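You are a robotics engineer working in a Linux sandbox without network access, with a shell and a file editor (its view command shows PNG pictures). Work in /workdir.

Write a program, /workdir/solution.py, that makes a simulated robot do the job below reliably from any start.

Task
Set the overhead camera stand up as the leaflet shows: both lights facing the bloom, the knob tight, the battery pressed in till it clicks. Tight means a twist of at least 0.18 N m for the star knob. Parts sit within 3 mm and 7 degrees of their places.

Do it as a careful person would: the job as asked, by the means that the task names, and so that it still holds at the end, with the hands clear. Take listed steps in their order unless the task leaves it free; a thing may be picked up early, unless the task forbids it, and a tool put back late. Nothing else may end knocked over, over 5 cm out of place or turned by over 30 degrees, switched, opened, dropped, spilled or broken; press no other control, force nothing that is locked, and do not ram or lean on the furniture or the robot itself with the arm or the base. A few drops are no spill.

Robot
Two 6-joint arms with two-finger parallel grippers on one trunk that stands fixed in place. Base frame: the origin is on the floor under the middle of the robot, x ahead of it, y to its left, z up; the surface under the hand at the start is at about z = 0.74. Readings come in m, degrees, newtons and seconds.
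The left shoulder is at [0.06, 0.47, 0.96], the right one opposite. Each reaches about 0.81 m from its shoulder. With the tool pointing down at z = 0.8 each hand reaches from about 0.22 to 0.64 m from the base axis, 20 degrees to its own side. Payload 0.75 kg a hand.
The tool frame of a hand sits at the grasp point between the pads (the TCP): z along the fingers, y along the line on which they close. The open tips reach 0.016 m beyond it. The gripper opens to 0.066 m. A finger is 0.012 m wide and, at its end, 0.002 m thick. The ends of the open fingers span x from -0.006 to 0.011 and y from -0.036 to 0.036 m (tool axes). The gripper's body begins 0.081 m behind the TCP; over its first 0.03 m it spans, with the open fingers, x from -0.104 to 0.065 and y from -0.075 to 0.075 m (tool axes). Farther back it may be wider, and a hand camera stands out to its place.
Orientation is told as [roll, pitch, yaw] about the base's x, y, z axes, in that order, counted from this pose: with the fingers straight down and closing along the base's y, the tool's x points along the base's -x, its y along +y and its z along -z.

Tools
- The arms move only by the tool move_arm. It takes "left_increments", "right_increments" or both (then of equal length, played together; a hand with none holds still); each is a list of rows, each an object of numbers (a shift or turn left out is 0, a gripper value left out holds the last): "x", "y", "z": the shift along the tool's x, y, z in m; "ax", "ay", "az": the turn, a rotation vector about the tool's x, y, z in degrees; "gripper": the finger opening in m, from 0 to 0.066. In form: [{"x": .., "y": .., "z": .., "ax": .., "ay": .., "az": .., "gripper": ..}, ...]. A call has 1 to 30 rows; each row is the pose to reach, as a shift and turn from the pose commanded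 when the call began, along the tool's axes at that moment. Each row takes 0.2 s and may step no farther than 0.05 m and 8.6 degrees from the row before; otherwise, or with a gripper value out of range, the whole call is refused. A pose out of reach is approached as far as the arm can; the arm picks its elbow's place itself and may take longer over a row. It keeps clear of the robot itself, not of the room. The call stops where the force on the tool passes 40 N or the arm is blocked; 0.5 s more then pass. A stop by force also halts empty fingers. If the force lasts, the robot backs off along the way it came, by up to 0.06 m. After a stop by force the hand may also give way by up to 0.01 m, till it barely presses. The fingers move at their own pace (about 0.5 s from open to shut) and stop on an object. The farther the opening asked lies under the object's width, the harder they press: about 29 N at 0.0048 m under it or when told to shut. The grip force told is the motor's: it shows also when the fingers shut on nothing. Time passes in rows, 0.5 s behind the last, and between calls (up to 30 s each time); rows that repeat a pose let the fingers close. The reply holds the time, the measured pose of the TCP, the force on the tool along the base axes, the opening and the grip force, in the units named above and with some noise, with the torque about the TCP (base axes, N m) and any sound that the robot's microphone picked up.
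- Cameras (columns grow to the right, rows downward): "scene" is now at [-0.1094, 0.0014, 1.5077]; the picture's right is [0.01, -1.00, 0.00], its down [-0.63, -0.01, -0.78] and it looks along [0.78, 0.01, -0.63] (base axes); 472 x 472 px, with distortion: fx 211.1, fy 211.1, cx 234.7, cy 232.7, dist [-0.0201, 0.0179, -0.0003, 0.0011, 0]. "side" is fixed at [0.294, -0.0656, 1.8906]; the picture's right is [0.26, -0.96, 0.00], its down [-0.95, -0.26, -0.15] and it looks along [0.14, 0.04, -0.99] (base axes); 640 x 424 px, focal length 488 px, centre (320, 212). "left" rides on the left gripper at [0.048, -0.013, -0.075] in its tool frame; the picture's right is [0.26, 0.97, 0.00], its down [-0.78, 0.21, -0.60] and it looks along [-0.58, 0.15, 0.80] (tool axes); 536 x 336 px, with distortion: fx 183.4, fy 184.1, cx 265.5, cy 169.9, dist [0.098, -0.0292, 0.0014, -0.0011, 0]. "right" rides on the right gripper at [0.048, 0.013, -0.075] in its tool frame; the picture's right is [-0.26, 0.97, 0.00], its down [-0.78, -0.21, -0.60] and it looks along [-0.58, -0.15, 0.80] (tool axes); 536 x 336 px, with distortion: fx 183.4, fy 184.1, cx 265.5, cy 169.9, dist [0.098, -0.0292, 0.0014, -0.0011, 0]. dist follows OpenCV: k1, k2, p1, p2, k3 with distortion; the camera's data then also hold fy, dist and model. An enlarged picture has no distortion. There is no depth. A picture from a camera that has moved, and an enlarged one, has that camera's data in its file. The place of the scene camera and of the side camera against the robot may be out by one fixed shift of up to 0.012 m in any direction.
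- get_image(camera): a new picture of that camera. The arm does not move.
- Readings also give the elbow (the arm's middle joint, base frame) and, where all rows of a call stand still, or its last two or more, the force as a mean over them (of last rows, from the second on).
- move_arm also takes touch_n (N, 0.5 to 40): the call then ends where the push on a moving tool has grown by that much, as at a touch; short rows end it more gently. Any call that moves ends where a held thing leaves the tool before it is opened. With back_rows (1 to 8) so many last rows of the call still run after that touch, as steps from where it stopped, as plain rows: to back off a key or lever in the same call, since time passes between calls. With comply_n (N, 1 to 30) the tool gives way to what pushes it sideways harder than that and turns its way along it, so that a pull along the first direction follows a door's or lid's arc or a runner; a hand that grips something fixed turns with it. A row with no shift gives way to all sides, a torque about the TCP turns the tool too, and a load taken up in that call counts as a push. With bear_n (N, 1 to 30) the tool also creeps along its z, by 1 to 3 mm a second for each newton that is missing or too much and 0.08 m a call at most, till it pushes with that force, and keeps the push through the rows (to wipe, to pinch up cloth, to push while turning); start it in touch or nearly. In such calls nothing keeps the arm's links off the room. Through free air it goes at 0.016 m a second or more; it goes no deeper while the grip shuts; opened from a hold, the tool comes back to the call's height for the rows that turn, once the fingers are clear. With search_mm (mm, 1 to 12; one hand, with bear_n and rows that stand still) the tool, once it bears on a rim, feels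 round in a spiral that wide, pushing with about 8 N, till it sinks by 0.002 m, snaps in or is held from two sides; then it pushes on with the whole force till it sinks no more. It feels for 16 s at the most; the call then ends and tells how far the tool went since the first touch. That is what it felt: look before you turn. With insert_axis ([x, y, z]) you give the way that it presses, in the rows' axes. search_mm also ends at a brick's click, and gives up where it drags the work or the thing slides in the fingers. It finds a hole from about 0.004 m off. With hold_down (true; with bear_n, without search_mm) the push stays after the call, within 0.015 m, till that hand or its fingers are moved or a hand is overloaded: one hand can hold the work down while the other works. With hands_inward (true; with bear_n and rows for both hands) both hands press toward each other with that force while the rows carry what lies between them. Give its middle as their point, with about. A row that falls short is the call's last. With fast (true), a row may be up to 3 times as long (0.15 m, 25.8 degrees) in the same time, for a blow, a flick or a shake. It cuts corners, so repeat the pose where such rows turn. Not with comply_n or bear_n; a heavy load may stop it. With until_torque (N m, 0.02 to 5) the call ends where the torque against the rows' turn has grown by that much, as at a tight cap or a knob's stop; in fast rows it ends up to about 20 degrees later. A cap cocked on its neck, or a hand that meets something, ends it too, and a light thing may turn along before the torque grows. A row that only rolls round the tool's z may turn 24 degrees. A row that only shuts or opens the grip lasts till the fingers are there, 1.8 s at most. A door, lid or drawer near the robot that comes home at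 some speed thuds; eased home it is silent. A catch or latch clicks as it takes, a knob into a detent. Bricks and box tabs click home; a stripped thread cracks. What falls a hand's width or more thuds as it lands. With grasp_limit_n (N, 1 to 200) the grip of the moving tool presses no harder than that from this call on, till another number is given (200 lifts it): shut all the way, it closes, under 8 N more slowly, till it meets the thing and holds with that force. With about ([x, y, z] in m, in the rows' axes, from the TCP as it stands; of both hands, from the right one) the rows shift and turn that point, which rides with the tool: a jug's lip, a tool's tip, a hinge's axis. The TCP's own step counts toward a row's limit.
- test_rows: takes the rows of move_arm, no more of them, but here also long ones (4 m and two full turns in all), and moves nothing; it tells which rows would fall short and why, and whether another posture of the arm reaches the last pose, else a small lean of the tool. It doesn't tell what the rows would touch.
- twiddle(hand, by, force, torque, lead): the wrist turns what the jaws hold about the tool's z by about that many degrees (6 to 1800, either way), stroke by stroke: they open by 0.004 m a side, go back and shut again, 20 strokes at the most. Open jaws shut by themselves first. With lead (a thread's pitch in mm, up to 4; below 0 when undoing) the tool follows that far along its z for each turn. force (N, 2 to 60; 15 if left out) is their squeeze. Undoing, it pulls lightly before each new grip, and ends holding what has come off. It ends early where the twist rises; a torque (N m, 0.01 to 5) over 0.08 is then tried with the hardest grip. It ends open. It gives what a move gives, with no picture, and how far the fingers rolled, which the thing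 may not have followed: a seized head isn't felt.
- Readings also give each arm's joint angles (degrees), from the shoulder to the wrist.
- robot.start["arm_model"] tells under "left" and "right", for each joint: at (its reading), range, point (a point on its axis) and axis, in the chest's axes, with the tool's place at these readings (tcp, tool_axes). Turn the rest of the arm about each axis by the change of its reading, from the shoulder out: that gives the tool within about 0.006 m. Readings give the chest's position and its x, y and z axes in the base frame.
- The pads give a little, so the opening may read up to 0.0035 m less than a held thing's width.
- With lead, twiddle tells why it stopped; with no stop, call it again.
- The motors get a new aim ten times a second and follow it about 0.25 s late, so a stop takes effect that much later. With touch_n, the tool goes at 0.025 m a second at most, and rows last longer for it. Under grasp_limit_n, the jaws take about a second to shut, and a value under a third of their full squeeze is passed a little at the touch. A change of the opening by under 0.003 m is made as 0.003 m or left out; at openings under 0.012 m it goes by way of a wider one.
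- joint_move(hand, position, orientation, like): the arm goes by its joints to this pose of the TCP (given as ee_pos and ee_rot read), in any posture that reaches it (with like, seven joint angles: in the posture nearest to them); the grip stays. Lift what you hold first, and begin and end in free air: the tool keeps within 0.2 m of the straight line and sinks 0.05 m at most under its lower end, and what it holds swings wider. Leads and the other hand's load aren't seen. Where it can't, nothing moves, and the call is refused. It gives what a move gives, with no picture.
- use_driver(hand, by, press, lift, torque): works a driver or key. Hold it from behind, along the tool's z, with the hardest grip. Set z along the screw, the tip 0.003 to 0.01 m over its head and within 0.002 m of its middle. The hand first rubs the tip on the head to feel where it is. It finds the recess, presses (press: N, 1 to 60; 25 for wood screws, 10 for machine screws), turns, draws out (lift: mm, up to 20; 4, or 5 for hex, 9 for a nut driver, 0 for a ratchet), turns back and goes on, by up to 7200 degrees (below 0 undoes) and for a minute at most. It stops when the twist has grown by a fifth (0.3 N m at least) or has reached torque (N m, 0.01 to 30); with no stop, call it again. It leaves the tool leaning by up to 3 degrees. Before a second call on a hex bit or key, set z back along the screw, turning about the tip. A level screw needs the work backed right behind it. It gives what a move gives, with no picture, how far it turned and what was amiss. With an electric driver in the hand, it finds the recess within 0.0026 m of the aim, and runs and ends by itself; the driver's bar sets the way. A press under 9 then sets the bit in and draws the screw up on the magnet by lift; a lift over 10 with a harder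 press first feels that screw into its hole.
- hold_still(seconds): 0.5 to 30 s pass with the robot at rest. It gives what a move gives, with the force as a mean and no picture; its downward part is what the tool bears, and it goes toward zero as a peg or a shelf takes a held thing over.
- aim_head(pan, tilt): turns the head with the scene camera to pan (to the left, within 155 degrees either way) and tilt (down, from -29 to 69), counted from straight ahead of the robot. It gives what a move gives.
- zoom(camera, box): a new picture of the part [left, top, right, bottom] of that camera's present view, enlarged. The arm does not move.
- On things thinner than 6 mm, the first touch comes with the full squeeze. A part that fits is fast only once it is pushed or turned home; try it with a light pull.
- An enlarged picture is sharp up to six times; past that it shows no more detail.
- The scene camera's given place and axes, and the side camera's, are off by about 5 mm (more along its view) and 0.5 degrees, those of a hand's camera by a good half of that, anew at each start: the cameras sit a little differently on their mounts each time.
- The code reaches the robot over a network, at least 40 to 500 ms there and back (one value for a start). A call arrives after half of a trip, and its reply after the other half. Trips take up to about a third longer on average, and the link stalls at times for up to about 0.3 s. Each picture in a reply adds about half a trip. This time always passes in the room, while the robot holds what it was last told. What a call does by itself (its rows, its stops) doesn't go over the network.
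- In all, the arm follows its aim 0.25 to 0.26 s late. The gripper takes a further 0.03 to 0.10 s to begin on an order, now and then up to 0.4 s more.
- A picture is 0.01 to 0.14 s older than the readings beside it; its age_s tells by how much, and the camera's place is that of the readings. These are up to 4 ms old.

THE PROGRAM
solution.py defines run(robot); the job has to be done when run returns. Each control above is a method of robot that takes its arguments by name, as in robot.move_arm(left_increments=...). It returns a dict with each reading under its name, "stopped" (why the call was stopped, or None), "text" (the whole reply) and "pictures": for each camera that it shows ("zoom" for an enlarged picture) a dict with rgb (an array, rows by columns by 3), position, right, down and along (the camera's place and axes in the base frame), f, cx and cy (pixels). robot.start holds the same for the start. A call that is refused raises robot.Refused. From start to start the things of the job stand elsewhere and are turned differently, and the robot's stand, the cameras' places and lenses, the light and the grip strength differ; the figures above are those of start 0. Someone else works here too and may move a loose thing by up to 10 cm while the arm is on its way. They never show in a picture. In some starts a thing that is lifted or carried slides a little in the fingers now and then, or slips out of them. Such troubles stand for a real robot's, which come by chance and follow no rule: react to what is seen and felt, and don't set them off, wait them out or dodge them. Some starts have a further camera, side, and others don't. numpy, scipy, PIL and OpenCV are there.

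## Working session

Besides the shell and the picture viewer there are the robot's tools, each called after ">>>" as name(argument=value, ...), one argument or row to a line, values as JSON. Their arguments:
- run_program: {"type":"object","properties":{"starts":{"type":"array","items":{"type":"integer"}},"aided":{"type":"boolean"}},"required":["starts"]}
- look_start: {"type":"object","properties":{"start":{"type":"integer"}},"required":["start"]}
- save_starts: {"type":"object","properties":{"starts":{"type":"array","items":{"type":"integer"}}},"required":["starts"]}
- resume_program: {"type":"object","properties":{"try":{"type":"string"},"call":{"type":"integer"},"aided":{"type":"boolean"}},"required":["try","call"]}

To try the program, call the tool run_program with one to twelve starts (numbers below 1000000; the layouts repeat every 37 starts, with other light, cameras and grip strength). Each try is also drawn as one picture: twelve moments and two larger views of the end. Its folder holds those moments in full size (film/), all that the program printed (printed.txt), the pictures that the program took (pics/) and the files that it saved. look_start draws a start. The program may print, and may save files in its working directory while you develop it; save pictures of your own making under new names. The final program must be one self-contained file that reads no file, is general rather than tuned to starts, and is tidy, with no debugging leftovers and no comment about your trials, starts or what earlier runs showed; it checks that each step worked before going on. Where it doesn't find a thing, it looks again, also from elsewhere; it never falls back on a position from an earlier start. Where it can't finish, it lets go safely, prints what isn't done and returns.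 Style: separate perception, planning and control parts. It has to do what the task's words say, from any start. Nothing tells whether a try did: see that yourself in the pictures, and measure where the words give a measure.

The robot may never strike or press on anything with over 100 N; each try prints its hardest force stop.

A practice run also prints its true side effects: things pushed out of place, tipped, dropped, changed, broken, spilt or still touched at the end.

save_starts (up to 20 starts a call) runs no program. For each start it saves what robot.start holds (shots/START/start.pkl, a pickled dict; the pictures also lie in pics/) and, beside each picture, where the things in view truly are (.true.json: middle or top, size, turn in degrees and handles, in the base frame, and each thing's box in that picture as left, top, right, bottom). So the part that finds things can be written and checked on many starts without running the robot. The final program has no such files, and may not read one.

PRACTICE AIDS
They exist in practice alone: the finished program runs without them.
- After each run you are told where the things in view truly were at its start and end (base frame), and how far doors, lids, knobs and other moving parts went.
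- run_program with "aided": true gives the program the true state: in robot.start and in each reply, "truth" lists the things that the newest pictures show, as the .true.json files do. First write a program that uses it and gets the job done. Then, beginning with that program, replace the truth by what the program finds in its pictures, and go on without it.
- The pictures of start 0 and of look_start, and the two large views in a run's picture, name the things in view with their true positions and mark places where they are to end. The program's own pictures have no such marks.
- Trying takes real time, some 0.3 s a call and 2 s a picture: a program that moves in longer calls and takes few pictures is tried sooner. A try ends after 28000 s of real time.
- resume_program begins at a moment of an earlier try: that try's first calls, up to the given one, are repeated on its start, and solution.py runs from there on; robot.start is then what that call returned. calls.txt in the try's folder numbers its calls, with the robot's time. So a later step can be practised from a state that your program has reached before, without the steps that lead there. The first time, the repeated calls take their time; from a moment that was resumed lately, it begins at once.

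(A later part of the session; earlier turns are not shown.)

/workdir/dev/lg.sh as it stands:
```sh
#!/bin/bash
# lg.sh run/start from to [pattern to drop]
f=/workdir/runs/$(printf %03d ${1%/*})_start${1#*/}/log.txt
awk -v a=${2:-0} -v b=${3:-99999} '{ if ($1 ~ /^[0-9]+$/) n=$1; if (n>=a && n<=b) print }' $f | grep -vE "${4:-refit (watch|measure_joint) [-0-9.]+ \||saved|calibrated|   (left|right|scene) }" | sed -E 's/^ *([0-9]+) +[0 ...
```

View /tmp/a.png

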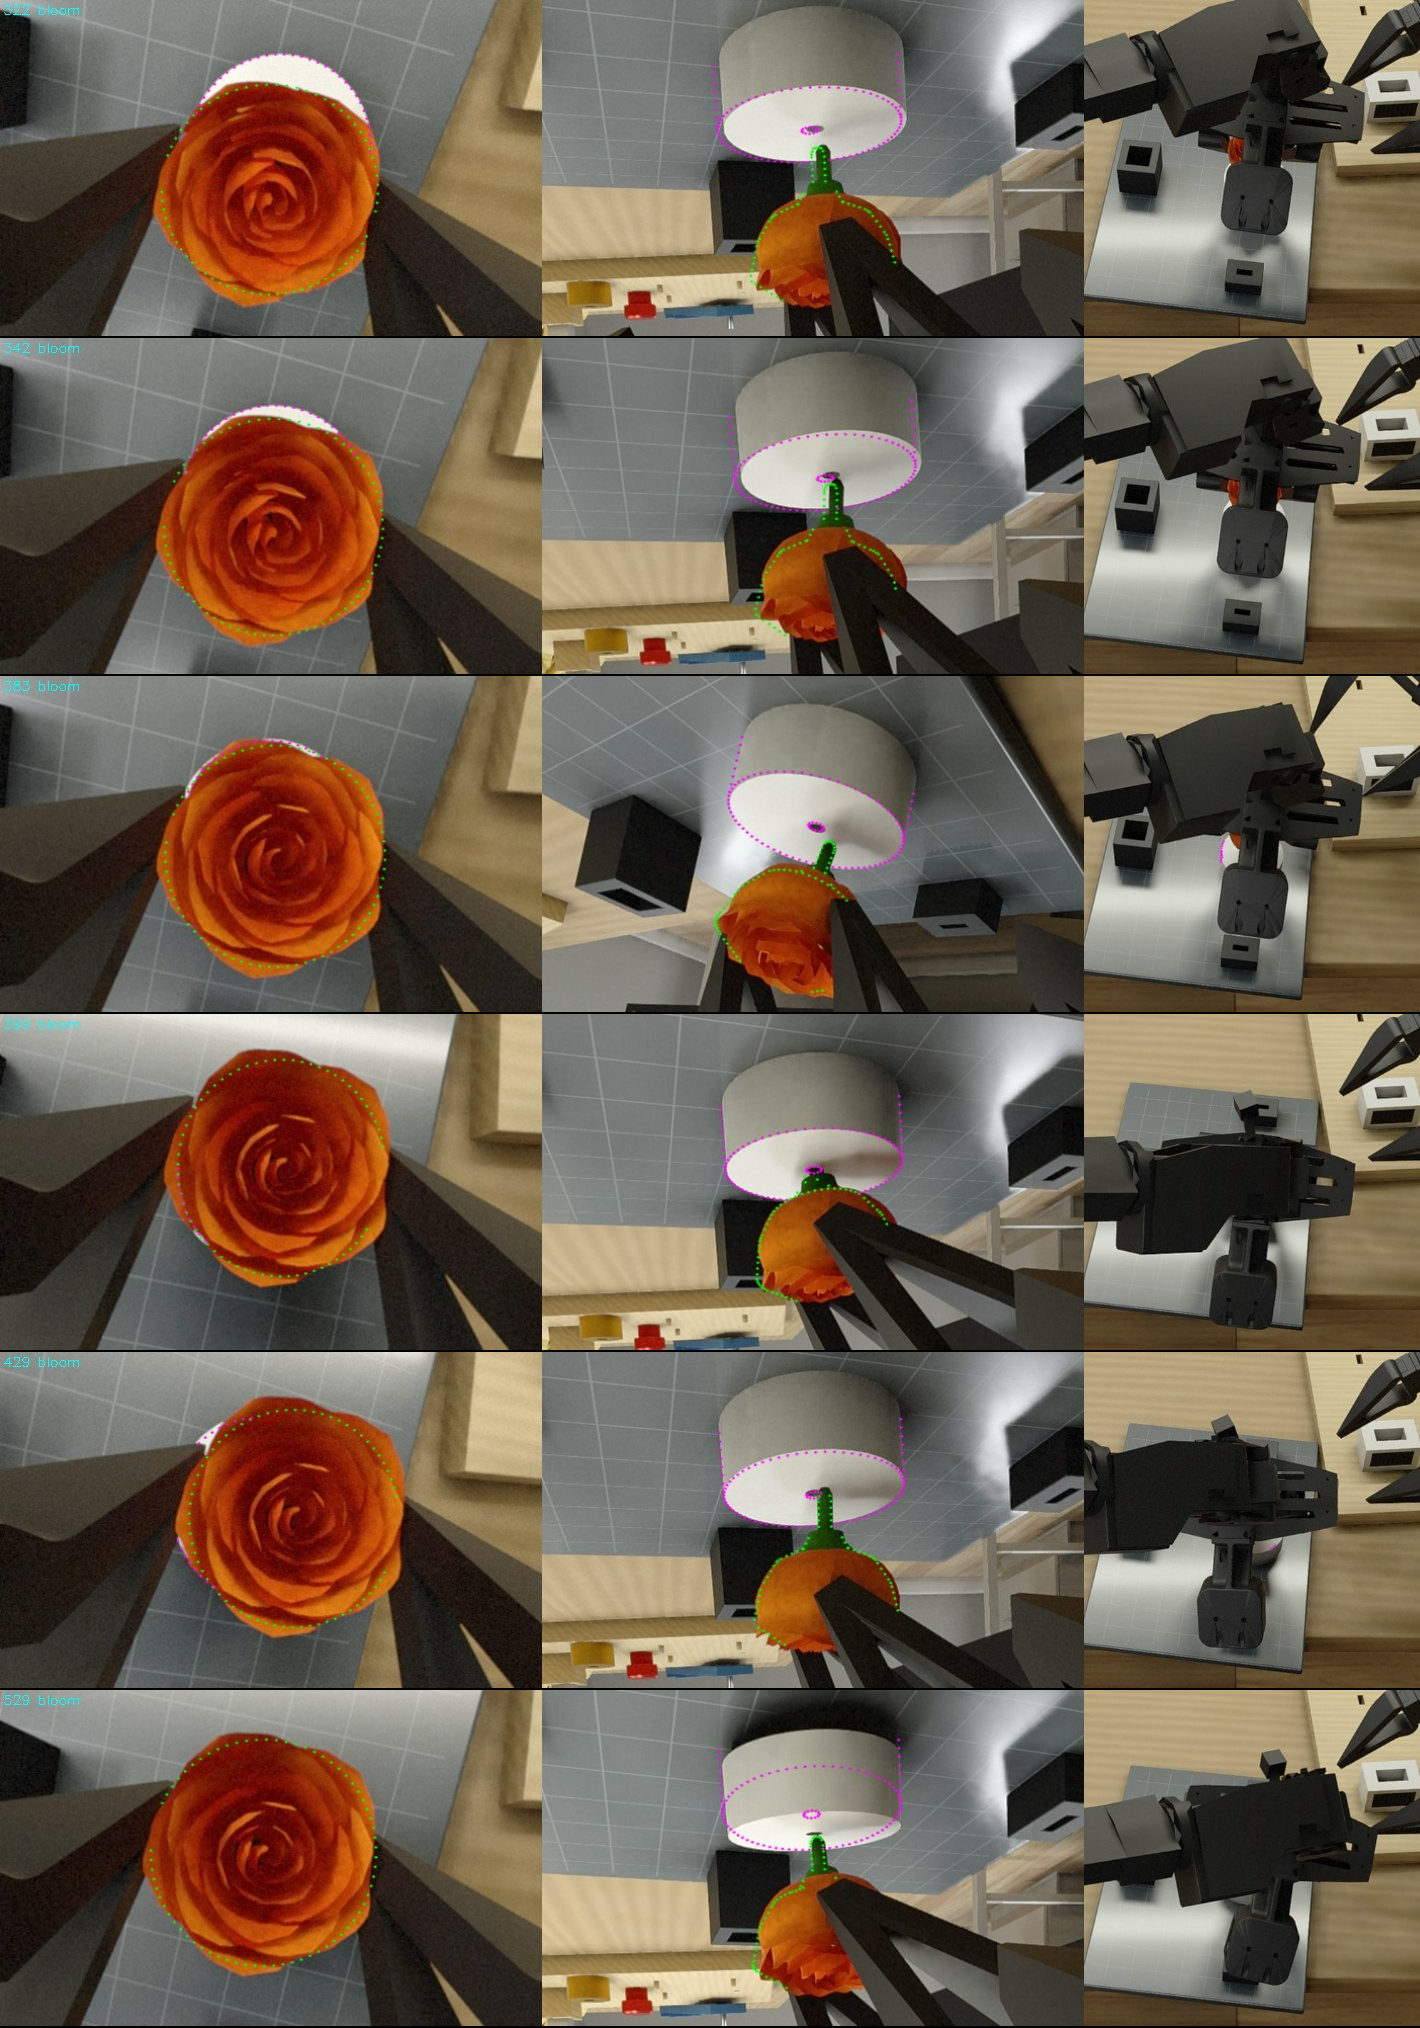

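```bash
cd /workdir && cat src/h_control.py; sed -n '/def find_stalk/,/^def /p' src/e_search.py
```

```text
# ======================================================================================================================
# Control: moving the soft, sticky arms accurately
# ======================================================================================================================

ROW_SHIFT, ROW_TURN, ROWS = 0.045, 7.5 * DEG, 30
STIFFNESS = np.array([150, 280, 420, 50, 160, 10])    # of the joints, in N m a radian


class Arm:
    """Drives one arm along joint paths. Each joint trails its command by its friction; the commands allow for that."""

    def __init__(self, robot, hand):
        self.robot, self.hand = robot, hand
        self.chain = Chain(robot.start, hand)
        self.load = self.held = None    # the part in the fingers, and its pose in the tool's frame
        self.opening, self.grip_limit = OPEN, 200
        self.trim, self.clicks = np.zeros((2, 6)), 0
        self._read(robot.start)
        self.aim = self.q
        self.sync()

    @property
    def pose(self):
        return self.chain.tool(self.q)

    @property
    def rest(self):
        """The joint angles at which the arm is out of everything's way."""
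        return self.chain.solve(frame(DOWNWARD, [0.25, 1.12 * self.chain.shoulder[1], 1.15]))

    def bodies(self, q=None, gap=None):
        """The hand, the forearm and the load as (shape, pose) pairs, as they are now or at other joint angles."""
        bodies = self.chain.bodies(self.q if q is None else q, self.gap if gap is None else gap)
        return bodies + [(self.load.shape, bodies[0][1] @ self.held)] if self.load else bodies

    def carry(self, part):
        """Notes that a part, at the pose it has now, moves with the hand; None if nothing does."""
        self.load, self.held = part, part and inv(self.pose) @ part.pose

    def locate(self, q, told):
        """Takes the arm's place from rough joint angles and the tool's pose as the robot tells it."""
        self.q = self.chain.sharpened(q, told)
        if self.load:
            self.load.pose = self.pose @ self.held

    def _read(self, reply):
        axes = Rotation.from_euler('xyz', reply[f'{self.hand}_ee_rot'], degrees=True).as_matrix() @ DOWNWARD
        angles = np.delete(reply[f'{self.hand}_joint angles'], 2) * DEG * self.chain.signs
        self.locate(angles, frame(axes, reply[f'{self.hand}_ee_pos']))
        self.gap, self.torque = reply[f'{self.hand}_finger_gap'], np.array(reply[f'{self.hand}_torque'])
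        self.clicks += any(line.startswith('heard') and ('snap' in line or 'click' in line) for line in reply['text'].splitlines())

    def _lags(self, q):
        """Where the joints come to rest against their commands after rising (row 0) and after falling (row 1)."""
        reach = norm((self.chain.links(q)[1] - self.chain.shoulder)[:2])
        return np.array([[-0.16, 1.43 * reach - 0.41, -0.05, -0.2, -0.18, -0.22],
                         [0.15, 4.96 * reach + 0.16, 0.77, 0.24, 0.24, 0.22]]) * DEG + self.trim

    def _call(self, steps, **options):
        """Makes one call with rows given as poses in the commanded tool frame; gives why it was stopped, if it was."""
        rows = [dict(zip(('x', 'y', 'z', 'ax', 'ay', 'az', 'gripper'), np.r_[step[:3, 3], rotvec(step) / DEG, self.opening].tolist()))
                for step in steps]
        return self._move(rows, **options)

    def _move(self, rows, **options):
        try:
            reply = self.robot.move_arm(**{f'{self.hand}_increments': rows}, **options)
        except self.robot.Refused as refusal:
            self.sync()
            raise Setback(f'a move of the {self.hand} arm was refused') from refusal
        self._read(reply)
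        if reply['stopped'] or 'bear_n' in options:
            self.aim = self.q
            self.sync()
        if reply['stopped'] and not options:
            raise Setback(f'the {self.hand} arm {reply["stopped"]}')
        return reply['stopped']

    def _send(self, aims, **options):
        """Sends joint commands as rows, with rows put in wherever a step would be too long; says if all were done."""
        commands, last = [], self.aim
        for aim in aims:
            step = offset(self.chain.told(last), self.chain.told(aim))
            pieces = int(max(norm(step[:3]) / ROW_SHIFT, norm(step[3:]) / ROW_TURN)) + 1
            commands += [last + (aim - last) * (i + 1) / pieces for i in range(pieces)]
            last = aim
        for first in range(0, len(commands), ROWS):
            batch, back = commands[first:first + ROWS], inv(self.chain.told(self.aim))
            self.aim = batch[-1]
            if self._call([back @ self.chain.told(aim) for aim in batch], **options):
                return False
        return True

    def sync(self):
        """Gives the arm a known command, which holds it where it is without pressing on anything."""
        aim = self.q - self._lags(self.q).mean(0)
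        pose = self.chain.told(aim)
        turns = Rotation.from_matrix(pose[:3, :3] @ DOWNWARD).as_euler('xyz', degrees=True)
        try:
            self._read(self.robot.joint_move(hand=self.hand, position=pose[:3, 3].tolist(), orientation=turns.tolist(),
                                             like=np.insert(aim * self.chain.signs / DEG, 2, 0).tolist()))
            self.aim = aim
        except self.robot.Refused:
            pass

    def relax(self):
        """Takes back whatever push the command holds."""
        self._send([self.q - self._lags(self.q).mean(0)] * 2)

    def follow(self, path, learn=True, **options):
        """Goes through the joint angles of the path, one row each, and says whether it got through unstopped."""
        aims, aim, last, before, sense = [], self.aim, self.q, self.q, np.zeros(6)
        for q in path:
            moving = np.abs(q - last) > 0.03 * DEG
            sense = np.where(moving, np.sign(q - last), sense)
            aim = np.where(moving, q - np.where(sense > 0, *self._lags(q)), aim)
            last = np.where(moving, q, last)
            aims.append(aim)
        if not self._send(aims + aims[-1:], **options):
            return False
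        for j in np.flatnonzero(sense) if learn else ():
            stuck = abs(self.q[j] - before[j]) < 0.03 * DEG
            self.trim[int(sense[j] < 0), j] += np.clip((self.q[j] - last[j]) * (1 if stuck else 0.5), -0.3 * DEG, 0.3 * DEG)
        return True

    def glide(self, corners, speed=1.0):
        """Moves along straight joint-space legs through the corners, easing in and out."""
        corners = np.array([self.q] + list(corners))
        fine = np.vstack([np.linspace(a, b, 12, endpoint=False) for a, b in zip(corners, corners[1:])] + [corners[-1:]])
        poses = [self.chain.told(q) for q in fine]
        steps = [offset(a, b) for a, b in zip(poses, poses[1:])]
        costs = [max(norm(s[:3]) / 0.036, norm(s[3:]) / (6 * DEG), np.abs(dq).max() / (8 * DEG)) + 1e-6
                 for s, dq in zip(steps, np.diff(fine, axis=0))]
        along = np.r_[0, np.cumsum(costs)] / speed
        count = int(along[-1]) + 3
        weights = np.minimum(np.minimum(np.arange(1, count + 1), np.arange(count, 0, -1)), 3)
        marks = np.cumsum(weights) / weights.sum() * along[-1]
        self.follow(np.stack([np.interp(marks, along, fine[:, j]) for j in range(6)], 1))

    def trace(self, poses, **options):
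        """Moves the tool through the poses, one row each."""
        path = self.chain.solve_all(np.array(poses), 8 * DEG)
        if not np.abs(np.diff(np.vstack([self.q, path]), axis=0)).max() < 25 * DEG:
            raise Setback(f'the {self.hand} hand cannot reach its goal')
        return self.follow(path, **options)

    def straight(self, pose, pace=0.01, **options):
        """Moves the tool to a pose along a straight line, by about pace a row."""
        step = offset(self.pose, pose)
        count = int(max(norm(step[:3]) / pace, norm(step[3:]) / (3 * DEG))) + 1
        return self.trace([nudged(self.pose, step * (i + 1) / count) for i in range(count)], **options)

    def settle(self, pose, point, within, tries=8):
        """Corrects the arm till a point that rides with the tool is at its place; its height matters less."""
        for _ in range(tries):
            error = (apply(pose, point) - apply(self.pose, point)) * (1, 1, 0.5)
            if norm(error) < within and norm(offset(self.pose, pose)[3:]) < 0.7 * DEG:
                break
            self.straight(pose, pace=3 * MM)

    def roll(self, turn, pace, **options):
        """Turns the tool about its own axis; gives why that was stopped, if it was."""
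        count = int(abs(turn) / pace) + 1
        self.aim = self.aim + turn * np.eye(6)[5]
        return self._move([{'az': turn / DEG * (i + 1) / count} for i in range(count)], **options)

    def push(self, pose, point, force, stir=True):
        """Presses toward a pose with a force through a point that rides with the tool. Each joint is commanded as far beyond
        its place as its stiffness asks, so the tool does not tilt. The light joints may stir it round meanwhile."""
        q = self.chain.solve(pose, 8 * DEG)
        if q is None:
            raise Setback(f'the {self.hand} hand cannot reach its goal')
        torques, lags = self.chain.jacobian(q).T @ np.r_[force, np.cross(pose[:3, :3] @ point, force)], self._lags(q)
        aim = q + torques / STIFFNESS - lags.mean(0) + np.diff(lags, axis=0)[0] / 2 * np.clip(torques / 0.5, -1, 1)
        swirl = [np.array([0.5 * np.cos(turn), 0, 0, 0.8 * np.cos(turn), 0.6 * np.sin(turn), 0]) * DEG * np.sin(turn / 6)
                 for turn in np.arange(1, 24 * stir) * np.pi / 4]
        self._send([self.aim + (aim - self.aim) * share for share in (0.25, 0.5, 0.75)] + [aim + step for step in swirl] + [aim] * 2)

    def grip(self, opening, limit=200):
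        """Opens or shuts the fingers, pressing with the limit at most."""
        self.opening = float(np.clip(opening, 0, OPEN))
        options = {} if limit == self.grip_limit else {'grasp_limit_n': limit}
        self.grip_limit = limit
        self._send([self.aim] * (3 if limit == 200 else 8), **options)
def find_stalk(views, pose, covers):
    """The bloom's pose, turned about its head, which looks alike from all sides, so that the stalk lies on the green."""
    head, ways = apply(pose, 33 * MM * EZ), np.vstack([pose[:3, 2], directions(4000)])
    ways = ways[ways @ pose[:3, 2] > 0.4]
    points = (head - ways[:, None] * np.linspace(17, 32, 7)[:, None] * MM).reshape(-1, 3)
    scores = -4 * norm(ways - ways[0], axis=1)
    for view in views:
        green = cv2.dilate(view.palette['stalk'], disc(0.7 * MM * view.f / norm(head - view.eye)))
        layer = green - 0.5 * ramp(view.palette.tones[..., 2], -1.2, -0.6) * (1 - np.maximum(green, view.palette['petal']))
        values = cv2.remap(layer.astype(np.float32), view.project(points)[None].astype(np.float32), None, cv2.INTER_LINEAR)[0]
        scores += (values * ~view.hidden(points, covers)).reshape(len(ways), -1).sum(1)
    return frame(swing(ways[0], ways[scores.argmax()]), head) @ moved(pose, -head)


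def find_part(views, thing, bench, near=None, within=0.06, off_base=False):
```

```bash
cd /workdir && dev/lg.sh 29/2 262 404 'saved|refit (watch|measure_joint)|stalk'; echo; dev/lg.sh 29/5 183 501 'saved|refit (watch|measure_joint)|stalk'; echo; dev/lg.sh 29/22 170 448 'saved|refit (watch|measure_joint)|stalk'
```

```text
262 find boom 1.30 s0.94 moved [3.1 -0.1 -1.] 1.7s [err [-5.0 0.8 0.3] tilt 0/0]
262 find bloom 1.42 s0.60 moved [2.6 -0.6 1.] 0.8s [err [-4.8 0.6 0.9] tilt 0/0]
262 plan bloom left cost 3.3 last True w44 tip [0.0 -2.3 30.5] tilts 23>22 open 58,58 to [343.1 0.1 757.8] st 2 chk 4 0.0s
268 hold bloom gap 44.1/44 [-0.9 -0.5 -1.4 0.1 0.1 0.1]
271 refit measure_load 1.25 | bloom s0.92 n137 d[0.8 0.5 0.7 0.6 -4.1 0.] [err [-4.2 0.1 3.4] tilt 4/0]
271 plan bloom held left cost 3.2 last True w44 tip [0.4 -2.6 29.9] tilts 23>26 open 0,58 to [343.1 0.1 757.8] st 2 chk 2 0.0s
279 joint bloom [-1.7 -1.3 33.2] [-1.7 3.9 0.] entry 13 gap 44.1 [err [-3.8 0.9 0.9] tilt 4/3]
287 joint bloom [-3.2 0.6 20.7] [0.7 -0.4 0.] entry 13 gap 44.1 [err [-3.9 1.3 0.2] tilt 1/1]
311 joint bloom [-0.4 1.0 4.9] [0.8 -0.9 0.] entry 13 gap 44.1 [err [-4.0 0.7 1.4] tilt 1/1]
319 joint bloom [5.0 -4.4 1.3] [-9.7 -5.1 -0.] entry 13 gap 0.0 [err [-2.5 -1.3 1.5] tilt 11/0]
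319 ** Setback: the bloom is not in its place.
334 survey front 0.218 wall -0.64 base [358.2 37.] -22 [] 0s
334 == step bloom
341 joint bloom [4.4 -4.4 1.] [-8.3 -4.0 -0.] entry 13 gap 0.0 [err [-3.3 -1.8 1.2] tilt 9/0]
341 ** inspect bloom False
347 find bloom 0.94 s0.84 moved [-0.8 2.3 1.8] 1.2s [err [-4.0 0.5 3.] tilt 4/0]
347 plan bloom left cost 3.0 last True w44 tip [0.0 0.0 30.] tilts 4>0 open 58,58 to [342.0 -0.5 758.] st 2 chk 2 0.0s
357 hold bloom gap 44.1/44 [1.9 -2.6 3.0 -0.3 -0.4 -0.]
360 refit measure_load 1.04 | bloom s0.95 n101 d[-0.6 0.9 -3.2 -0.9 -0.3 -0.1] [err [-3.5 1.5 3.7] tilt 6/3]
360 plan bloom held left cost 3.0 last True w44 tip [0.2 -1.5 33.1] tilts 5>1 open 0,58 to [342.0 -0.5 758.] st 2 chk 2 0.0s
361 lookout False 1.3s
364 joint bloom [-2.6 0.9 36.8] [1.7 2.2 0.] entry 13 gap 44.1 [err [-3.2 0.9 3.] tilt 2/7]
371 joint bloom [-3.9 -2.4 19.8] [-1.2 5.2 -0.] entry 13 gap 44.1 [err [-3.4 1.5 0.9] tilt 5/5]
395 joint bloom [0.3 -0.2 2.5] [-2.4 -1.9 -0.] entry 13 gap 44.1 [err [-4.2 0.5 1.8] tilt 3/3]
404 joint bloom [1.5 1.1 1.9] [1.4 -2.8 0.] entry 13 gap 0.0 [err [-3.6 1.0 2.2] tilt 3/0]
404 == step light

183 joint plinth [-0.7 -0.6 0.3] [0.0 -0.3 -0.] entry 6 gap 0.0 [err [1.6 1.5 2.1] tilt 0/0]
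183 == step bloom
193 find boom 1.33 s0.91 moved [-0.9 -1.1 -0.7] 1.3s [err [-0.7 2.1 -0.7] tilt 0/0]
193 find bloom 1.45 s0.64 moved [0.0 -1.0 1.1] 1.1s [err [-0.1 1.6 1.1] tilt 1/0]
193 plan bloom left cost 3.1 last True w44 tip [0.0 -0.8 30.1] tilts 7>8 open 58,58 to [368.7 -41.5 759.1] st 2 chk 2 0.0s
202 hold bloom gap 44.1/44 [5.2 -1.8 3.0 -0.1 -0.8 -0.1]
205 refit measure_load 1.24 | bloom s0.85 n146 d[-3.0 -2.3 -2.0 2.6 12.1 0.2] [err [-1.3 2.3 3.4] tilt 12/9]
205 plan bloom held left cost 3.0 last True w44 tip [0.2 2.1 32.4] tilts 9>14 open 0,58 to [368.7 -41.5 759.1] st 2 chk 2 0.0s
212 joint bloom [2.6 1.2 34.1] [-2.8 -2.4 -0.] entry 13 gap 44.1 [err [1.3 -0.3 2.4] tilt 4/3]
219 joint bloom [-4.0 5.6 15.2] [5.9 1.1 0.] entry 13 gap 44.1 [err [0.5 1.5 1.1] tilt 6/6]
253 joint bloom [-2.3 2.7 12.4] [10.6 -3.1 0.] entry 13 gap 43.0 [err [0.4 1.5 0.] tilt 11/10]
261 joint bloom [2.4 -1.1 21.8] [-5.2 -2.2 -0.] entry 13 gap 43.0 [err [0.3 0.7 -0.3] tilt 6/5]
292 joint bloom [-3.1 3.2 14.9] [7.5 2.5 0.] entry 13 gap 43.0 [err [1.3 1.2 2.7] tilt 8/11]
299 joint bloom [-1.1 2.8 18.] [2.4 0.3 0.] entry 13 gap 43.0 [err [0.8 1.4 0.2] tilt 3/4]
308 joint bloom [-0.8 0.3 6.5] [0.1 -0.7 -0.] entry 13 gap 43.0 [err [1.5 1.3 2.] tilt 1/2]
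317 joint bloom [7.4 -3.6 1.8] [-9.6 -9.1 -0.] entry 13 gap 0.0 [err [2.5 -0.4 2.7] tilt 13/0]
317 ** Setback: the bloom is not in its place.
336 survey front 0.254 wall -0.74 base [383.6 -4.8] -23 [] colu0.6 3s
336 == step bloom
343 joint bloom [7.5 -1.6 1.2] [-6.2 -9.5 -0.] entry 13 gap 0.0 [err [2.6 -0.4 1.2] tilt 11/0]
343 ** inspect bloom False
349 find bloom 0.93 s0.85 moved [-2.0 1.8 2.] 0.6s [err [0.5 1.4 3.3] tilt 6/0]
349 plan bloom right cost 3.0 last True w44 tip [0.0 0.0 30.] tilts 6>0 open 58,58 to [368.3 -42.4 757.9] st 2 chk 2 0.0s
358 hold bloom gap 44.1/44 [-0.6 0.7 -0.2 -0.2 0.2 0.1]
361 refit measure_load 0.81 | bloom s0.91 n87 d[0.2 1.2 -0.7 5.2 -2.7 0.3] [err [1.5 2.2 1.8] tilt 12/4]
361 plan bloom held right cost 3.0 last True w44 tip [0.4 -0.4 30.8] tilts 7>6 open 0,58 to [368.3 -42.4 757.9] st 2 chk 2 0.0s
368 joint bloom [-0.3 -4.4 37.7] [-7.8 6.1 -0.1] entry 13 gap 44.1 [err [-0.3 0.3 2.2] tilt 10/10]
375 joint bloom [-1.8 1.4 19.1] [0.6 0.5 -0.] entry 13 gap 44.1 [err [0.5 0.9 0.7] tilt 0/1]
405 joint bloom [0.0 -0.0 6.8] [-0.8 0.9 -0.] entry 13 gap 44.1 [err [0.1 1.7 1.5] tilt 1/2]
414 joint bloom [-1.7 6.8 1.8] [10.4 -1.3 0.1] entry 13 gap 0.0 [err [0.2 4.0 2.2] tilt 10/0]
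414 ** Setback: the bloom is not in its place.
435 survey front 0.254 wall -0.74 base [383.6 -4.8] -23 [] colu0.6 1s
435 == step bloom
442 joint bloom [-1.7 7.2 1.6] [11.2 -1.3 0.1] entry 13 gap 0.0 [err [0.4 3.6 1.6] tilt 11/0]
442 ** inspect bloom False
448 find bloom 0.92 s0.85 moved [-0.0 -0.0 0.7] 0.7s [err [0.3 3.6 2.3] tilt 9/0]
448 plan bloom right cost 3.0 last True w44 tip [0.0 0.8 30.1] tilts 3>7 open 58,58 to [368.7 -42.1 758.] st 2 chk 2 0.0s
457 hold bloom gap 44.4/44 [-0.2 0.7 1.7 0.2 0.1 0.1]
460 refit measure_load 0.98 | bloom s0.87 n105 d[-0.4 -0.5 -0.9 0.2 -1.1 -0.1] [err [0.5 3.2 2.4] tilt 10/4]
460 plan bloom held right cost 3.0 last True w44 tip [-0.2 -0.0 30.8] tilts 2>8 open 0,58 to [368.7 -42.1 758.] st 2 chk 2 0.0s
467 joint bloom [-2.2 -2.6 37.3] [-5.0 4.3 -0.1] entry 13 gap 44.4 [err [-0.2 2.3 1.7] tilt 7/12]
474 joint bloom [-0.9 1.0 19.4] [-0.1 0.1 -0.] entry 13 gap 44.4 [err [-0.1 1.8 1.9] tilt 1/7]
493 joint bloom [3.1 3.7 3.8] [1.8 -11.3 0.1] entry 13 gap 44.4 [err [1.0 2.8 2.1] tilt 12/6]
501 joint bloom [0.3 0.3 1.3] [-0.2 -0.9 0.] entry 13 gap 0.0 [err [0.4 1.1 2.1] tilt 1/0]
501 == step light

170 joint plinth [-0.7 -0.7 -0.] [0.4 -0.5 0.] entry 6 gap 0.0 [err [-1.6 0.2 2.] tilt 1/0]
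170 == step bloom
180 find knob 0.89 s0.79 moved [-3.8 -4.1 0.2] 0.8s [err [-1.1 -0.3 1.4] tilt 1/0]
180 find bloom 1.57 s0.71 moved [-3.7 -3.0 1.3] 1.0s [err [-1.1 -0.1 1.1] tilt 0/0]
180 plan bloom left cost 3.2 last True w44 tip [0.0 -0.8 30.1] tilts 7>7 open 58,58 to [372.4 -40.8 759.] st 2 chk 2 0.0s
187 hold bloom gap 44.2/44 [0.0 1.1 -0.9 0.1 0.2 0.]
190 refit measure_load 1.09 | bloom s0.95 n115 d[-1.1 -0.6 0.3 2.0 -1.3 -0.1] [err [-1.4 -0.7 4.] tilt 4/2]
190 plan bloom held left cost 3.5 last True w44 tip [-0.5 -2.2 29.7] tilts 9>5 open 0,58 to [372.4 -40.8 759.] st 2 chk 2 0.0s
198 joint bloom [-1.0 -6.5 34.1] [-5.5 1.9 -0.] entry 13 gap 44.2 [err [-1.4 -1.7 2.5] tilt 5/3]
206 joint bloom [-1.2 3.9 19.3] [7.1 -0.2 0.] entry 13 gap 44.2 [err [-1.2 0.2 2.3] tilt 8/8]
220 joint bloom [5.7 -2.5 8.1] [-11.1 -11.8 -0.1] entry 13 gap 44.2 [err [-0.0 -1.8 2.3] tilt 16/6]
220 ** Setback: the left hand cannot reach its goal.
231 plan bloom held left cost 3.7 last True w44 tip [-0.8 0.8 32.5] tilts 6>41 open 0,58 to [555.0 483.4 741.] st 209 chk 9 0.5s
235 refit measure_load 0.79 | bloom s0.88 n113 d[0.1 -1.9 0.2 -5.9 -1.5 -2.] [err [0.3 -0.9 2.] tilt 46/42]
256 survey front 0.250 wall -0.74 base [386.2 -2.4] -19 [] bloo1.3 2s
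256 == step bloom
262 find bloom 1.34 s0.87 moved [-12.2 13.0 0.2] 0.8s [err [-1.6 -0.1 -0.4] tilt 53/53]
262 plan bloom left cost 3.3 last True w44 tip [0.0 -2.3 30.5] tilts 31>22 open 58,58 to [372.2 -40.8 758.6] st 2 chk 2 0.0s
270 hold bloom gap 43.0/44 [0.7 -0.4 -0.7 0.1 -0.2 -0.]
273 refit measure_load 0.50 | bloom s0.70 n118 d[1.5 -2.3 -2.3 -17.6 -4.8 -4.1] [err [-0.3 -3.5 0.7] tilt 37/53]
273 plan bloom held left cost 3.2 last True w43 tip [-0.6 -1.0 29.8] tilts 32>6 open 0,57 to [372.2 -40.8 758.6] st 2 chk 2 0.0s
281 joint bloom [-7.3 -6.2 37.3] [-2.3 14.1 0.1] entry 13 gap 43.0 [err [-1.5 -0.6 2.9] tilt 14/16]
288 joint bloom [0.2 0.9 19.1] [-0.7 1.5 0.] entry 13 gap 43.0 [err [-1.0 0.1 1.6] tilt 1/2]
295 joint bloom [0.3 0.4 4.8] [0.2 -1.2 -0.] entry 13 gap 42.7 [err [-1.6 -1.0 2.5] tilt 1/0]
303 joint bloom [7.4 0.3 1.2] [-3.4 -11.2 -0.1] entry 13 gap 0.0 [err [1.6 -1.3 2.4] tilt 12/0]
303 ** Setback: the bloom is not in its place.
318 survey front 0.250 wall -0.74 base [386.2 -2.4] -19 [] 0s
318 == step bloom
325 joint bloom [7.3 1.6 1.] [-1.6 -10.5 -0.1] entry 13 gap 0.0 [err [1.6 -1.0 0.9] tilt 11/0]
325 ** inspect bloom False
331 find bloom 0.92 s0.82 moved [-1.4 2.4 1.5] 1.3s [err [0.2 1.4 2.5] tilt 7/0]
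331 plan bloom right cost 3.0 last True w44 tip [0.0 0.0 30.] tilts 7>1 open 58,58 to [372.6 -40.7 757.8] st 2 chk 2 0.0s
340 hold bloom gap 43.4/44 [-0.4 -0.5 -2.0 -0.0 -0.3 0.2]
343 refit measure_load 0.79 | bloom s0.89 n86 d[-0.2 0.8 1.4 2.5 -1.4 0.2] [err [-0.9 1.0 3.1] tilt 11/3]
343 plan bloom held right cost 3.0 last True w43 tip [0.4 -0.6 28.7] tilts 8>2 open 0,57 to [372.6 -40.7 757.8] st 2 chk 2 0.0s
351 joint bloom [-1.4 -3.1 37.] [-4.5 5.9 -0.1] entry 13 gap 43.2 [err [-2.3 -0.4 2.] tilt 7/8]
358 joint bloom [-0.2 2.1 18.7] [-0.3 0.2 -0.] entry 13 gap 43.2 [err [-1.7 -0.0 1.7] tilt 1/0]
366 joint bloom [0.2 -0.2 5.1] [3.6 -2.7 0.] entry 13 gap 43.2 [err [-2.5 -0.2 2.] tilt 5/5]
374 joint bloom [-2.6 5.8 1.9] [10.3 0.4 0.1] entry 13 gap 0.0 [err [-1.4 2.8 2.4] tilt 10/0]
374 ** Setback: the bloom is not in its place.
390 survey front 0.250 wall -0.74 base [386.2 -2.4] -19 [] 0s
390 == step bloom
397 joint bloom [-2.1 5.7 1.6] [10.0 -0.0 0.1] entry 13 gap 0.0 [err [-1.3 2.3 1.6] tilt 10/0]
397 ** inspect bloom False
403 find bloom 0.95 s0.85 moved [0.2 0.8 0.4] 0.6s [err [-1.1 3.1 2.] tilt 9/0]
403 plan bloom right cost 3.0 last True w44 tip [0.0 0.8 30.1] tilts 2>7 open 58,58 to [372.0 -41.5 757.9] st 2 chk 2 0.0s
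409 hold bloom gap 43.9/44 [-0.0 -1.5 -2.9 -0.3 -0.1 0.1]
412 refit measure_load 0.82 | bloom s0.90 n94 d[0.2 1.1 2.2 1.3 -0.9 -0.1] [err [-1.5 1.6 2.7] tilt 10/1]
412 plan bloom held right cost 3.0 last True w44 tip [-0.2 2.1 28.1] tilts 2>9 open 0,58 to [372.0 -41.5 757.9] st 2 chk 2 0.0s
420 joint bloom [-1.9 -5.4 36.1] [-5.8 4.4 -0.1] entry 13 gap 43.9 [err [-1.6 0.9 1.8] tilt 7/10]
427 joint bloom [-0.4 1.2 19.3] [-0.8 -0.0 -0.] entry 13 gap 43.9 [err [-1.7 0.5 1.1] tilt 1/3]
441 joint bloom [-0.9 0.9 7.5] [-0.5 0.2 -0.] entry 13 gap 43.9 [err [-1.5 0.9 2.4] tilt 1/3]
448 joint bloom [-0.1 0.7 1.3] [0.5 0.3 0.] entry 13 gap 0.0 [err [-1.5 -0.1 2.1] tilt 0/0]
448 == step light
```

```bash
cd /workdir && cat src/d_vision.py
```

```text
# ======================================================================================================================
# Perception: fitting shapes to the edges in pictures
# ======================================================================================================================

class Palette:
    """Tells the kit's colours apart by redness, blueness and brightness: logarithms, counted from the table's wood."""

    USUAL_WOOD = np.array([0.17, -0.35, 4.9], np.float32)
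    SOFTNESS = (0.06, 0.06, 0.2)
    RANGES = {'wood': ((-0.12, 0.2), (-0.22, 0.16), (-1.2, 0.8)),
              'plate': ((-0.33, -0.07), (0.2, 0.48), (-0.8, 1.0)),
              'white': ((-0.33, -0.04), (0.16, 0.48), (-0.65, 1.5)),
              'hollow': ((-0.33, -0.02), (0.12, 0.48), (-3, 0.1)),
              'steel': ((-0.33, 0.0), (0.12, 0.5), (-1.0, 1.5)),
              'dark': ((-0.36, 0.12), (0.05, 0.5), (-5, -0.45)),
              'blue': ((-3, -0.33), (0.42, 3), (-3, 1.5)),
              'teal': ((-3, -0.4), (-0.3, 0.38), (-3, 1.5)),
              'red': ((0.55, 3), (-0.32, 0.6), (-4, 1.5)),
              'petal': ((0.5, 3), (-3, -0.14), (-4, 1.5)),
              'stalk': ((-3, -0.35), (-3, -0.1), (-4, 1.5)),
              'brass': ((-0.2, 0.58), (-3, -0.42), (-2, 1.5)),
              'led': ((-0.25, 0.3), (-3, -0.12), (-1.0, 1.5))}

    def __init__(self, rgb):
        red, green, blue = cv2.split(np.log(cv2.GaussianBlur(rgb.astype(np.float32), (0, 0), 1) + 8))
        tones = np.dstack([red - green, blue - green, green])
        sample = tones[::5, ::5].reshape(-1, 3)
        wooden = sample[(np.abs(sample - self.USUAL_WOOD) < (0.15, 0.2, 1.0)).all(1)]
        self.tones = tones - np.median(np.vstack([wooden, np.tile(self.USUAL_WOOD, (200, 1))]), axis=0)
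        self.layers = {}

    def __getitem__(self, colour):
        """How much each pixel looks like that colour, from 0 to 1."""
        if colour not in self.layers:
            layer = np.ones(self.tones.shape[:2], np.float32)
            for tone, (low, high), soft in zip(cv2.split(self.tones), self.RANGES[colour], self.SOFTNESS):
                layer *= ramp(np.minimum(tone - low, high - tone), -soft, soft)
            self.layers[colour] = np.maximum(layer, 0.8 * self['red']) if colour == 'petal' else layer
        return self.layers[colour]


class View:
    """An undistorted picture and the pose of the camera that took it."""

    def __init__(self, rgb, f, cx, cy, pose):
        self.rgb, self.f, self.centre, self.pose = rgb, f, np.array([cx, cy]) - 0.5, pose
        self.size = np.array(rgb.shape[1::-1])
        self.smooth = cv2.GaussianBlur(np.sqrt(rgb.astype(np.float32) + 12) * 16, (0, 0), 0.8)
        self.blockers = []      # (shape, pose) pairs, in the camera's frame, of the robot's parts that are in view
        self.doubt = 1.0        # how far its pose may be off, in multiples of the usual

    @classmethod
    def of(cls, picture):
        axes = np.stack([picture['right'], picture['down'], picture['along']], 1)
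        pose = frame(Rotation.from_matrix(axes).as_matrix(), picture['position'])
        return cls(picture['rgb'], picture['f'], picture['cx'], picture['cy'], pose)

    @property
    def eye(self):
        return self.pose[:3, 3]

    def palette(self):
        return Palette(self.rgb)

    def local(self, points):
        return (points - self.eye) @ self.pose[:3, :3]

    def project(self, points):
        p = self.local(points)
        return self.centre + self.f * p[..., :2] / np.maximum(p[..., 2:], 1e-3)

    def ray(self, pixels):
        flat = (np.asarray(pixels, float) - self.centre) / self.f
        return np.concatenate([flat, np.ones_like(flat[..., :1])], -1) @ self.pose[:3, :3].T

    def on_level(self, pixels, z):
        ray = self.ray(pixels)
        return self.eye + ray * ((z - self.eye[2]) / np.minimum(ray[..., 2], -1e-6))[..., None]

    def inside(self, pixels, margin=0):
        return ((pixels >= margin) & (pixels <= self.size - 1 - margin)).all(-1)

    def hidden(self, points, others):
        """Which points are covered by the (shape, pose) pairs in others or by what rides with the camera."""
        return hidden_by(self._with_blockers(others), self.eye, points)

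    def silhouette(self, others):
        """Which pixels show one of the (shape, pose) pairs or what rides with the camera."""
        mask = np.zeros(self.rgb.shape[:2], np.uint8)
        for shape, pose in self._with_blockers(others):
            for solid in shape.solids:
                corners = apply(pose, solid.corners)
                corners = corners[self.local(corners)[:, 2] > 0.01]
                if len(corners) > 2:
                    cv2.fillConvexPoly(mask, cv2.convexHull(self.project(corners).round().astype(np.int32)), 1)
        return mask > 0

    def _with_blockers(self, others):
        return list(others) + [(shape, self.pose @ pose) for shape, pose in self.blockers]


def mosaic(tiles):
    """One view out of enlargements that were taken from the same place."""
    f = tiles[0].f
    corners = np.array([(corner - tile.centre) * f / tile.f for tile in tiles for corner in (0, tile.size - 1)])
    centre, size = -corners.min(0), np.ptp(corners, axis=0).astype(int)
    total = np.zeros((size[1], size[0], 4), np.float32)
    for tile in tiles:
        scale = f / tile.f
        weight = np.outer(*(np.bartlett(n + 2)[1:-1] ** 2 for n in tile.size[::-1]))[..., None]
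        layers = np.dstack([tile.rgb * weight, weight]).astype(np.float32)
        total += cv2.warpAffine(layers, np.c_[scale * np.eye(2), centre - scale * tile.centre], tuple(size.tolist()))
    rgb = total[..., :3] / np.maximum(total[..., 3:], 1e-20)
    return View(rgb.round().astype(np.uint8), f, *(centre + 0.5), tiles[0].pose)


class EdgeMatch:
    """The visible edges of a shape in one view, each with the steps in colour found across it within some reach."""

    def __init__(self, view, shape, pose, others, reach):
        self.view = view
        points, tangents = shape.edges(apply(inv(pose), view.eye))
        world = apply(pose, points)
        pixels = view.project(world)
        along = view.project(world + tangents @ pose[:3, :3].T * 1e-4) - pixels
        depth = view.local(world)[:, 2]
        keep = view.inside(pixels, 3) & (depth > 0.02) & (norm(along, axis=1) * depth > 0.25e-4 * view.f)
        keep[keep] = ~view.hidden(world[keep], [(shape, pose)] + list(others))
        self.points, self.pixels, along = points[keep], pixels[keep], unit(along[keep])
        self.across = along @ [[0, 1], [-1, 0]]
        self.steps, self.strengths = np.zeros((2, len(self.points), 1))
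        self.leeway = np.zeros(len(self.points))
        if len(self.points) and shape.ragged:
            solids = [shape.solids[i] for i in np.argmin([solid.distance(self.points) for solid in shape.solids], axis=0)]
            inward = view.project(apply(pose, np.array([solid.middle for solid in solids]))) - self.pixels
            self.across *= np.where((inward * self.across).sum(1, keepdims=True) < 0, -1, 1)
            self.leeway = np.array([shape.ragged[solid.colour] for solid in solids]) * view.f / depth[keep]
            stencil = cv2.GaussianBlur(np.max([view.palette[colour] for colour in shape.ragged], axis=0), (0, 0), 0.8)
            self._choose(30 * np.maximum(self._changes(stencil, along, reach + 2.5 * self.leeway.max()), 0))
        elif len(self.points):
            change = self._changes(view.smooth, along, reach)
            grey = change.mean(2)
            self._choose(np.sqrt(grey ** 2 + 3 * ((change - grey[..., None]) ** 2).sum(2)))

    def _changes(self, image, along, reach):
        """How the image changes, pixel by pixel, across each edge point."""
        places, profile = np.arange(-np.ceil(reach) - 2, np.ceil(reach) + 3), 0
        for side in (-2, 0, 2):
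            grid = (self.pixels + side * along)[:, None] + places[:, None] * self.across[:, None]
            profile = profile + cv2.remap(image, grid.astype(np.float32), None, cv2.INTER_LINEAR, borderMode=cv2.BORDER_REPLICATE) / 3
        return (profile[:, 2:] - profile[:, :-2]) / 2

    def _choose(self, slope, candidates=4):
        left, mid, right = slope[:, :-2], slope[:, 1:-1], slope[:, 2:]
        peaks = np.where((mid > left) & (mid >= right), mid, 0)
        fine = np.arange(mid.shape[1]) - mid.shape[1] // 2 + np.clip((right - left) / (2 * np.maximum(2 * mid - left - right, 1e-6)), -0.5, 0.5)
        best = np.argsort(-peaks, axis=1)[:, :candidates]
        self.steps = np.take_along_axis(fine, best, 1)
        self.strengths = np.clip((np.take_along_axis(peaks, best, 1) - 1.2) / 5, 0, 1)

    def residuals(self, pose, width):
        """Distances in pixels to the likeliest step for each edge point, and how far each is to be trusted."""
        now = ((self.view.project(apply(pose, self.points)) - self.pixels) * self.across).sum(1)
        errors = self.steps - now[:, None]
        trust = self.strengths * np.exp(-0.5 * (errors / (width + self.leeway[:, None])) ** 2)
        best = trust.argmax(1)[:, None]
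        return np.take_along_axis(errors, best, 1)[:, 0], np.take_along_axis(trust, best, 1)[:, 0]

    def jacobian(self, pose, pivot):
        """How the edge points move across their edges as the shape is shifted, and turned about the pivot."""
        world = apply(pose, self.points)
        p = self.view.local(world)
        gradient = np.c_[self.across, -(self.across * p[:, :2]).sum(1) / p[:, 2]] * self.view.f / p[:, 2:]
        gradient = gradient @ self.view.pose[:3, :3].T
        return np.c_[gradient, np.cross(world - pivot, gradient)]


def spread(shift, turn):
    """The information matrix of a pose known to within these standard deviations."""
    return np.diag(1 / np.r_[np.broadcast_to(shift, 3), np.broadcast_to(turn, 3)] ** 2)


def shifted_to(information, lever):
    """The information on a pose, restated for turns about a point that lies off the old pivot by minus the lever."""
    change = np.eye(6)
    change[:3, 3:] = np.cross(lever, np.eye(3))
    return change.T @ information @ change


@dataclass
class Fit:
    """A shape at a pose. Before fitting, information tells how well that is known; after it, what the edges told."""
    shape: Shape
    pose: np.ndarray
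    information: np.ndarray = field(default_factory=lambda: spread(20 * MM, 20 * DEG))
    support: float = 0.0        # the share of its visible edges that were found
    count: int = 0


def guess(thing, shift, turn, about=None, axes=np.eye(3)):
    """A thing at its present pose, which may be off by so much along the axes and about a point, by default its middle."""
    change = block_diag(axes, axes)
    lever = (thing.middle if about is None else about) - thing.pose[:3, 3]
    return Fit(thing.shape, thing.pose, shifted_to(change @ spread(shift, turn) @ change.T, lever))


def fit_edges(views, guesses, others=(), widths=(6, 3, 1.5), focus=None):
    """Pulls shapes onto the edges in the views, each of which may shift by its doubt; edges near a focus count most."""
    views, poses, count = [copy.copy(view) for view in views], [entry.pose for entry in guesses], len(guesses)
    pivot = apply(poses[0], guesses[0].shape.middle) if focus is None else focus
    priors = [entry.information for entry in guesses]
    priors += [spread(1.2 * MM, 0.3 * DEG) / (view.doubt ** 2 + 1e-6) for view in views]
    prior, drift = block_diag(*priors), np.zeros((len(priors), 6))
    for width in widths:
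        bodies = [(entry.shape, pose) for entry, pose in zip(guesses, poses)]
        matches = [(i, count + j, EdgeMatch(view, *body, bodies[:i] + bodies[i + 1:] + list(others), 2.5 * width))
                   for i, body in enumerate(bodies) for j, view in enumerate(views)]
        matches = [entry for entry in matches if len(entry[2].points)]
        for _ in range(4):
            information, pull, trusts = np.zeros_like(prior), -prior @ drift.ravel(), [[] for _ in guesses]
            for i, j, match in matches:
                errors, trust = match.residuals(poses[i], width)
                trusts[i].extend(trust)
                if focus is not None:
                    trust = trust / (1 + (norm(apply(poses[i], match.points) - focus, axis=1) / 0.04) ** 2)
                J = np.hstack([match.jacobian(poses[i], poses[i][:3, 3]), -match.jacobian(poses[i], pivot)])
                weighted, index = J.T * trust / (1 + width + 2 * match.leeway) ** 2, np.r_[6 * i:6 * i + 6, 6 * j:6 * j + 6]
                information[np.ix_(index, index)] += weighted @ J
                pull[index] += weighted @ errors
            steps = np.linalg.solve(information + prior, pull).reshape(-1, 6)
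            drift += steps
            poses = [nudged(pose, step) for pose, step in zip(poses, steps)]
            for view, step in zip(views, steps[count:]):
                view.pose = frame(rot(step[3:]), pivot + step[:3]) @ moved(view.pose, -pivot)
    return [Fit(entry.shape, pose, information[6 * i:6 * i + 6, 6 * i:6 * i + 6], sum(trust) / max(len(trust), 1), len(trust))
            for i, (entry, pose, trust) in enumerate(zip(guesses, poses, trusts))]


def caught(view, shape, pose, reach=9 * DEG):
    """The view, turned about its eye so that a shape falls on the strongest edges within reach of where it should be."""
    slopes = [cv2.Sobel(view.smooth, -1, *axis) / 8 for axis in ((1, 0), (0, 1))]
    layers = np.array([cv2.GaussianBlur(np.minimum(norm(slopes[0] * np.cos(a) + slopes[1] * np.sin(a), axis=2), 10)
                                        .astype(np.float32), (0, 0), 2) for a in np.arange(8) * np.pi / 8])
    layers = np.pad(layers - layers.mean(0), ((0, 0), (1, 1), (1, 1)))
    steps = np.arange(-reach * view.f, reach * view.f, 3)
    shifts, found = np.array(list(itertools.product(steps, steps))), []
    for roll in np.arange(-6, 7, 2) * DEG:
        trial = copy.copy(view)
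        trial.pose = frame(rot(roll * unit(pose[:3, 3] - view.eye)) @ view.pose[:3, :3], view.eye)
        match = EdgeMatch(trial, shape, pose, (), 1)
        if len(match.points):
            layer = np.round(np.arctan2(match.across[:, 1], match.across[:, 0]) * 8 / np.pi).astype(int) % 8
            pixels = np.clip(match.pixels + shifts[:, None] + 1.5, 0, view.size + 1).astype(int)
            scores = layers[layer, pixels[..., 1], pixels[..., 0]].mean(1)
            middle = match.pixels.mean(0)
            turn = swing(trial.ray(middle + shifts[scores.argmax()]), trial.ray(middle))
            trial.pose = frame(turn @ trial.pose[:3, :3], view.eye)
            found.append((scores.max(), trial))
    return max(found, key=lambda entry: entry[0], default=(0, view))[1]
```

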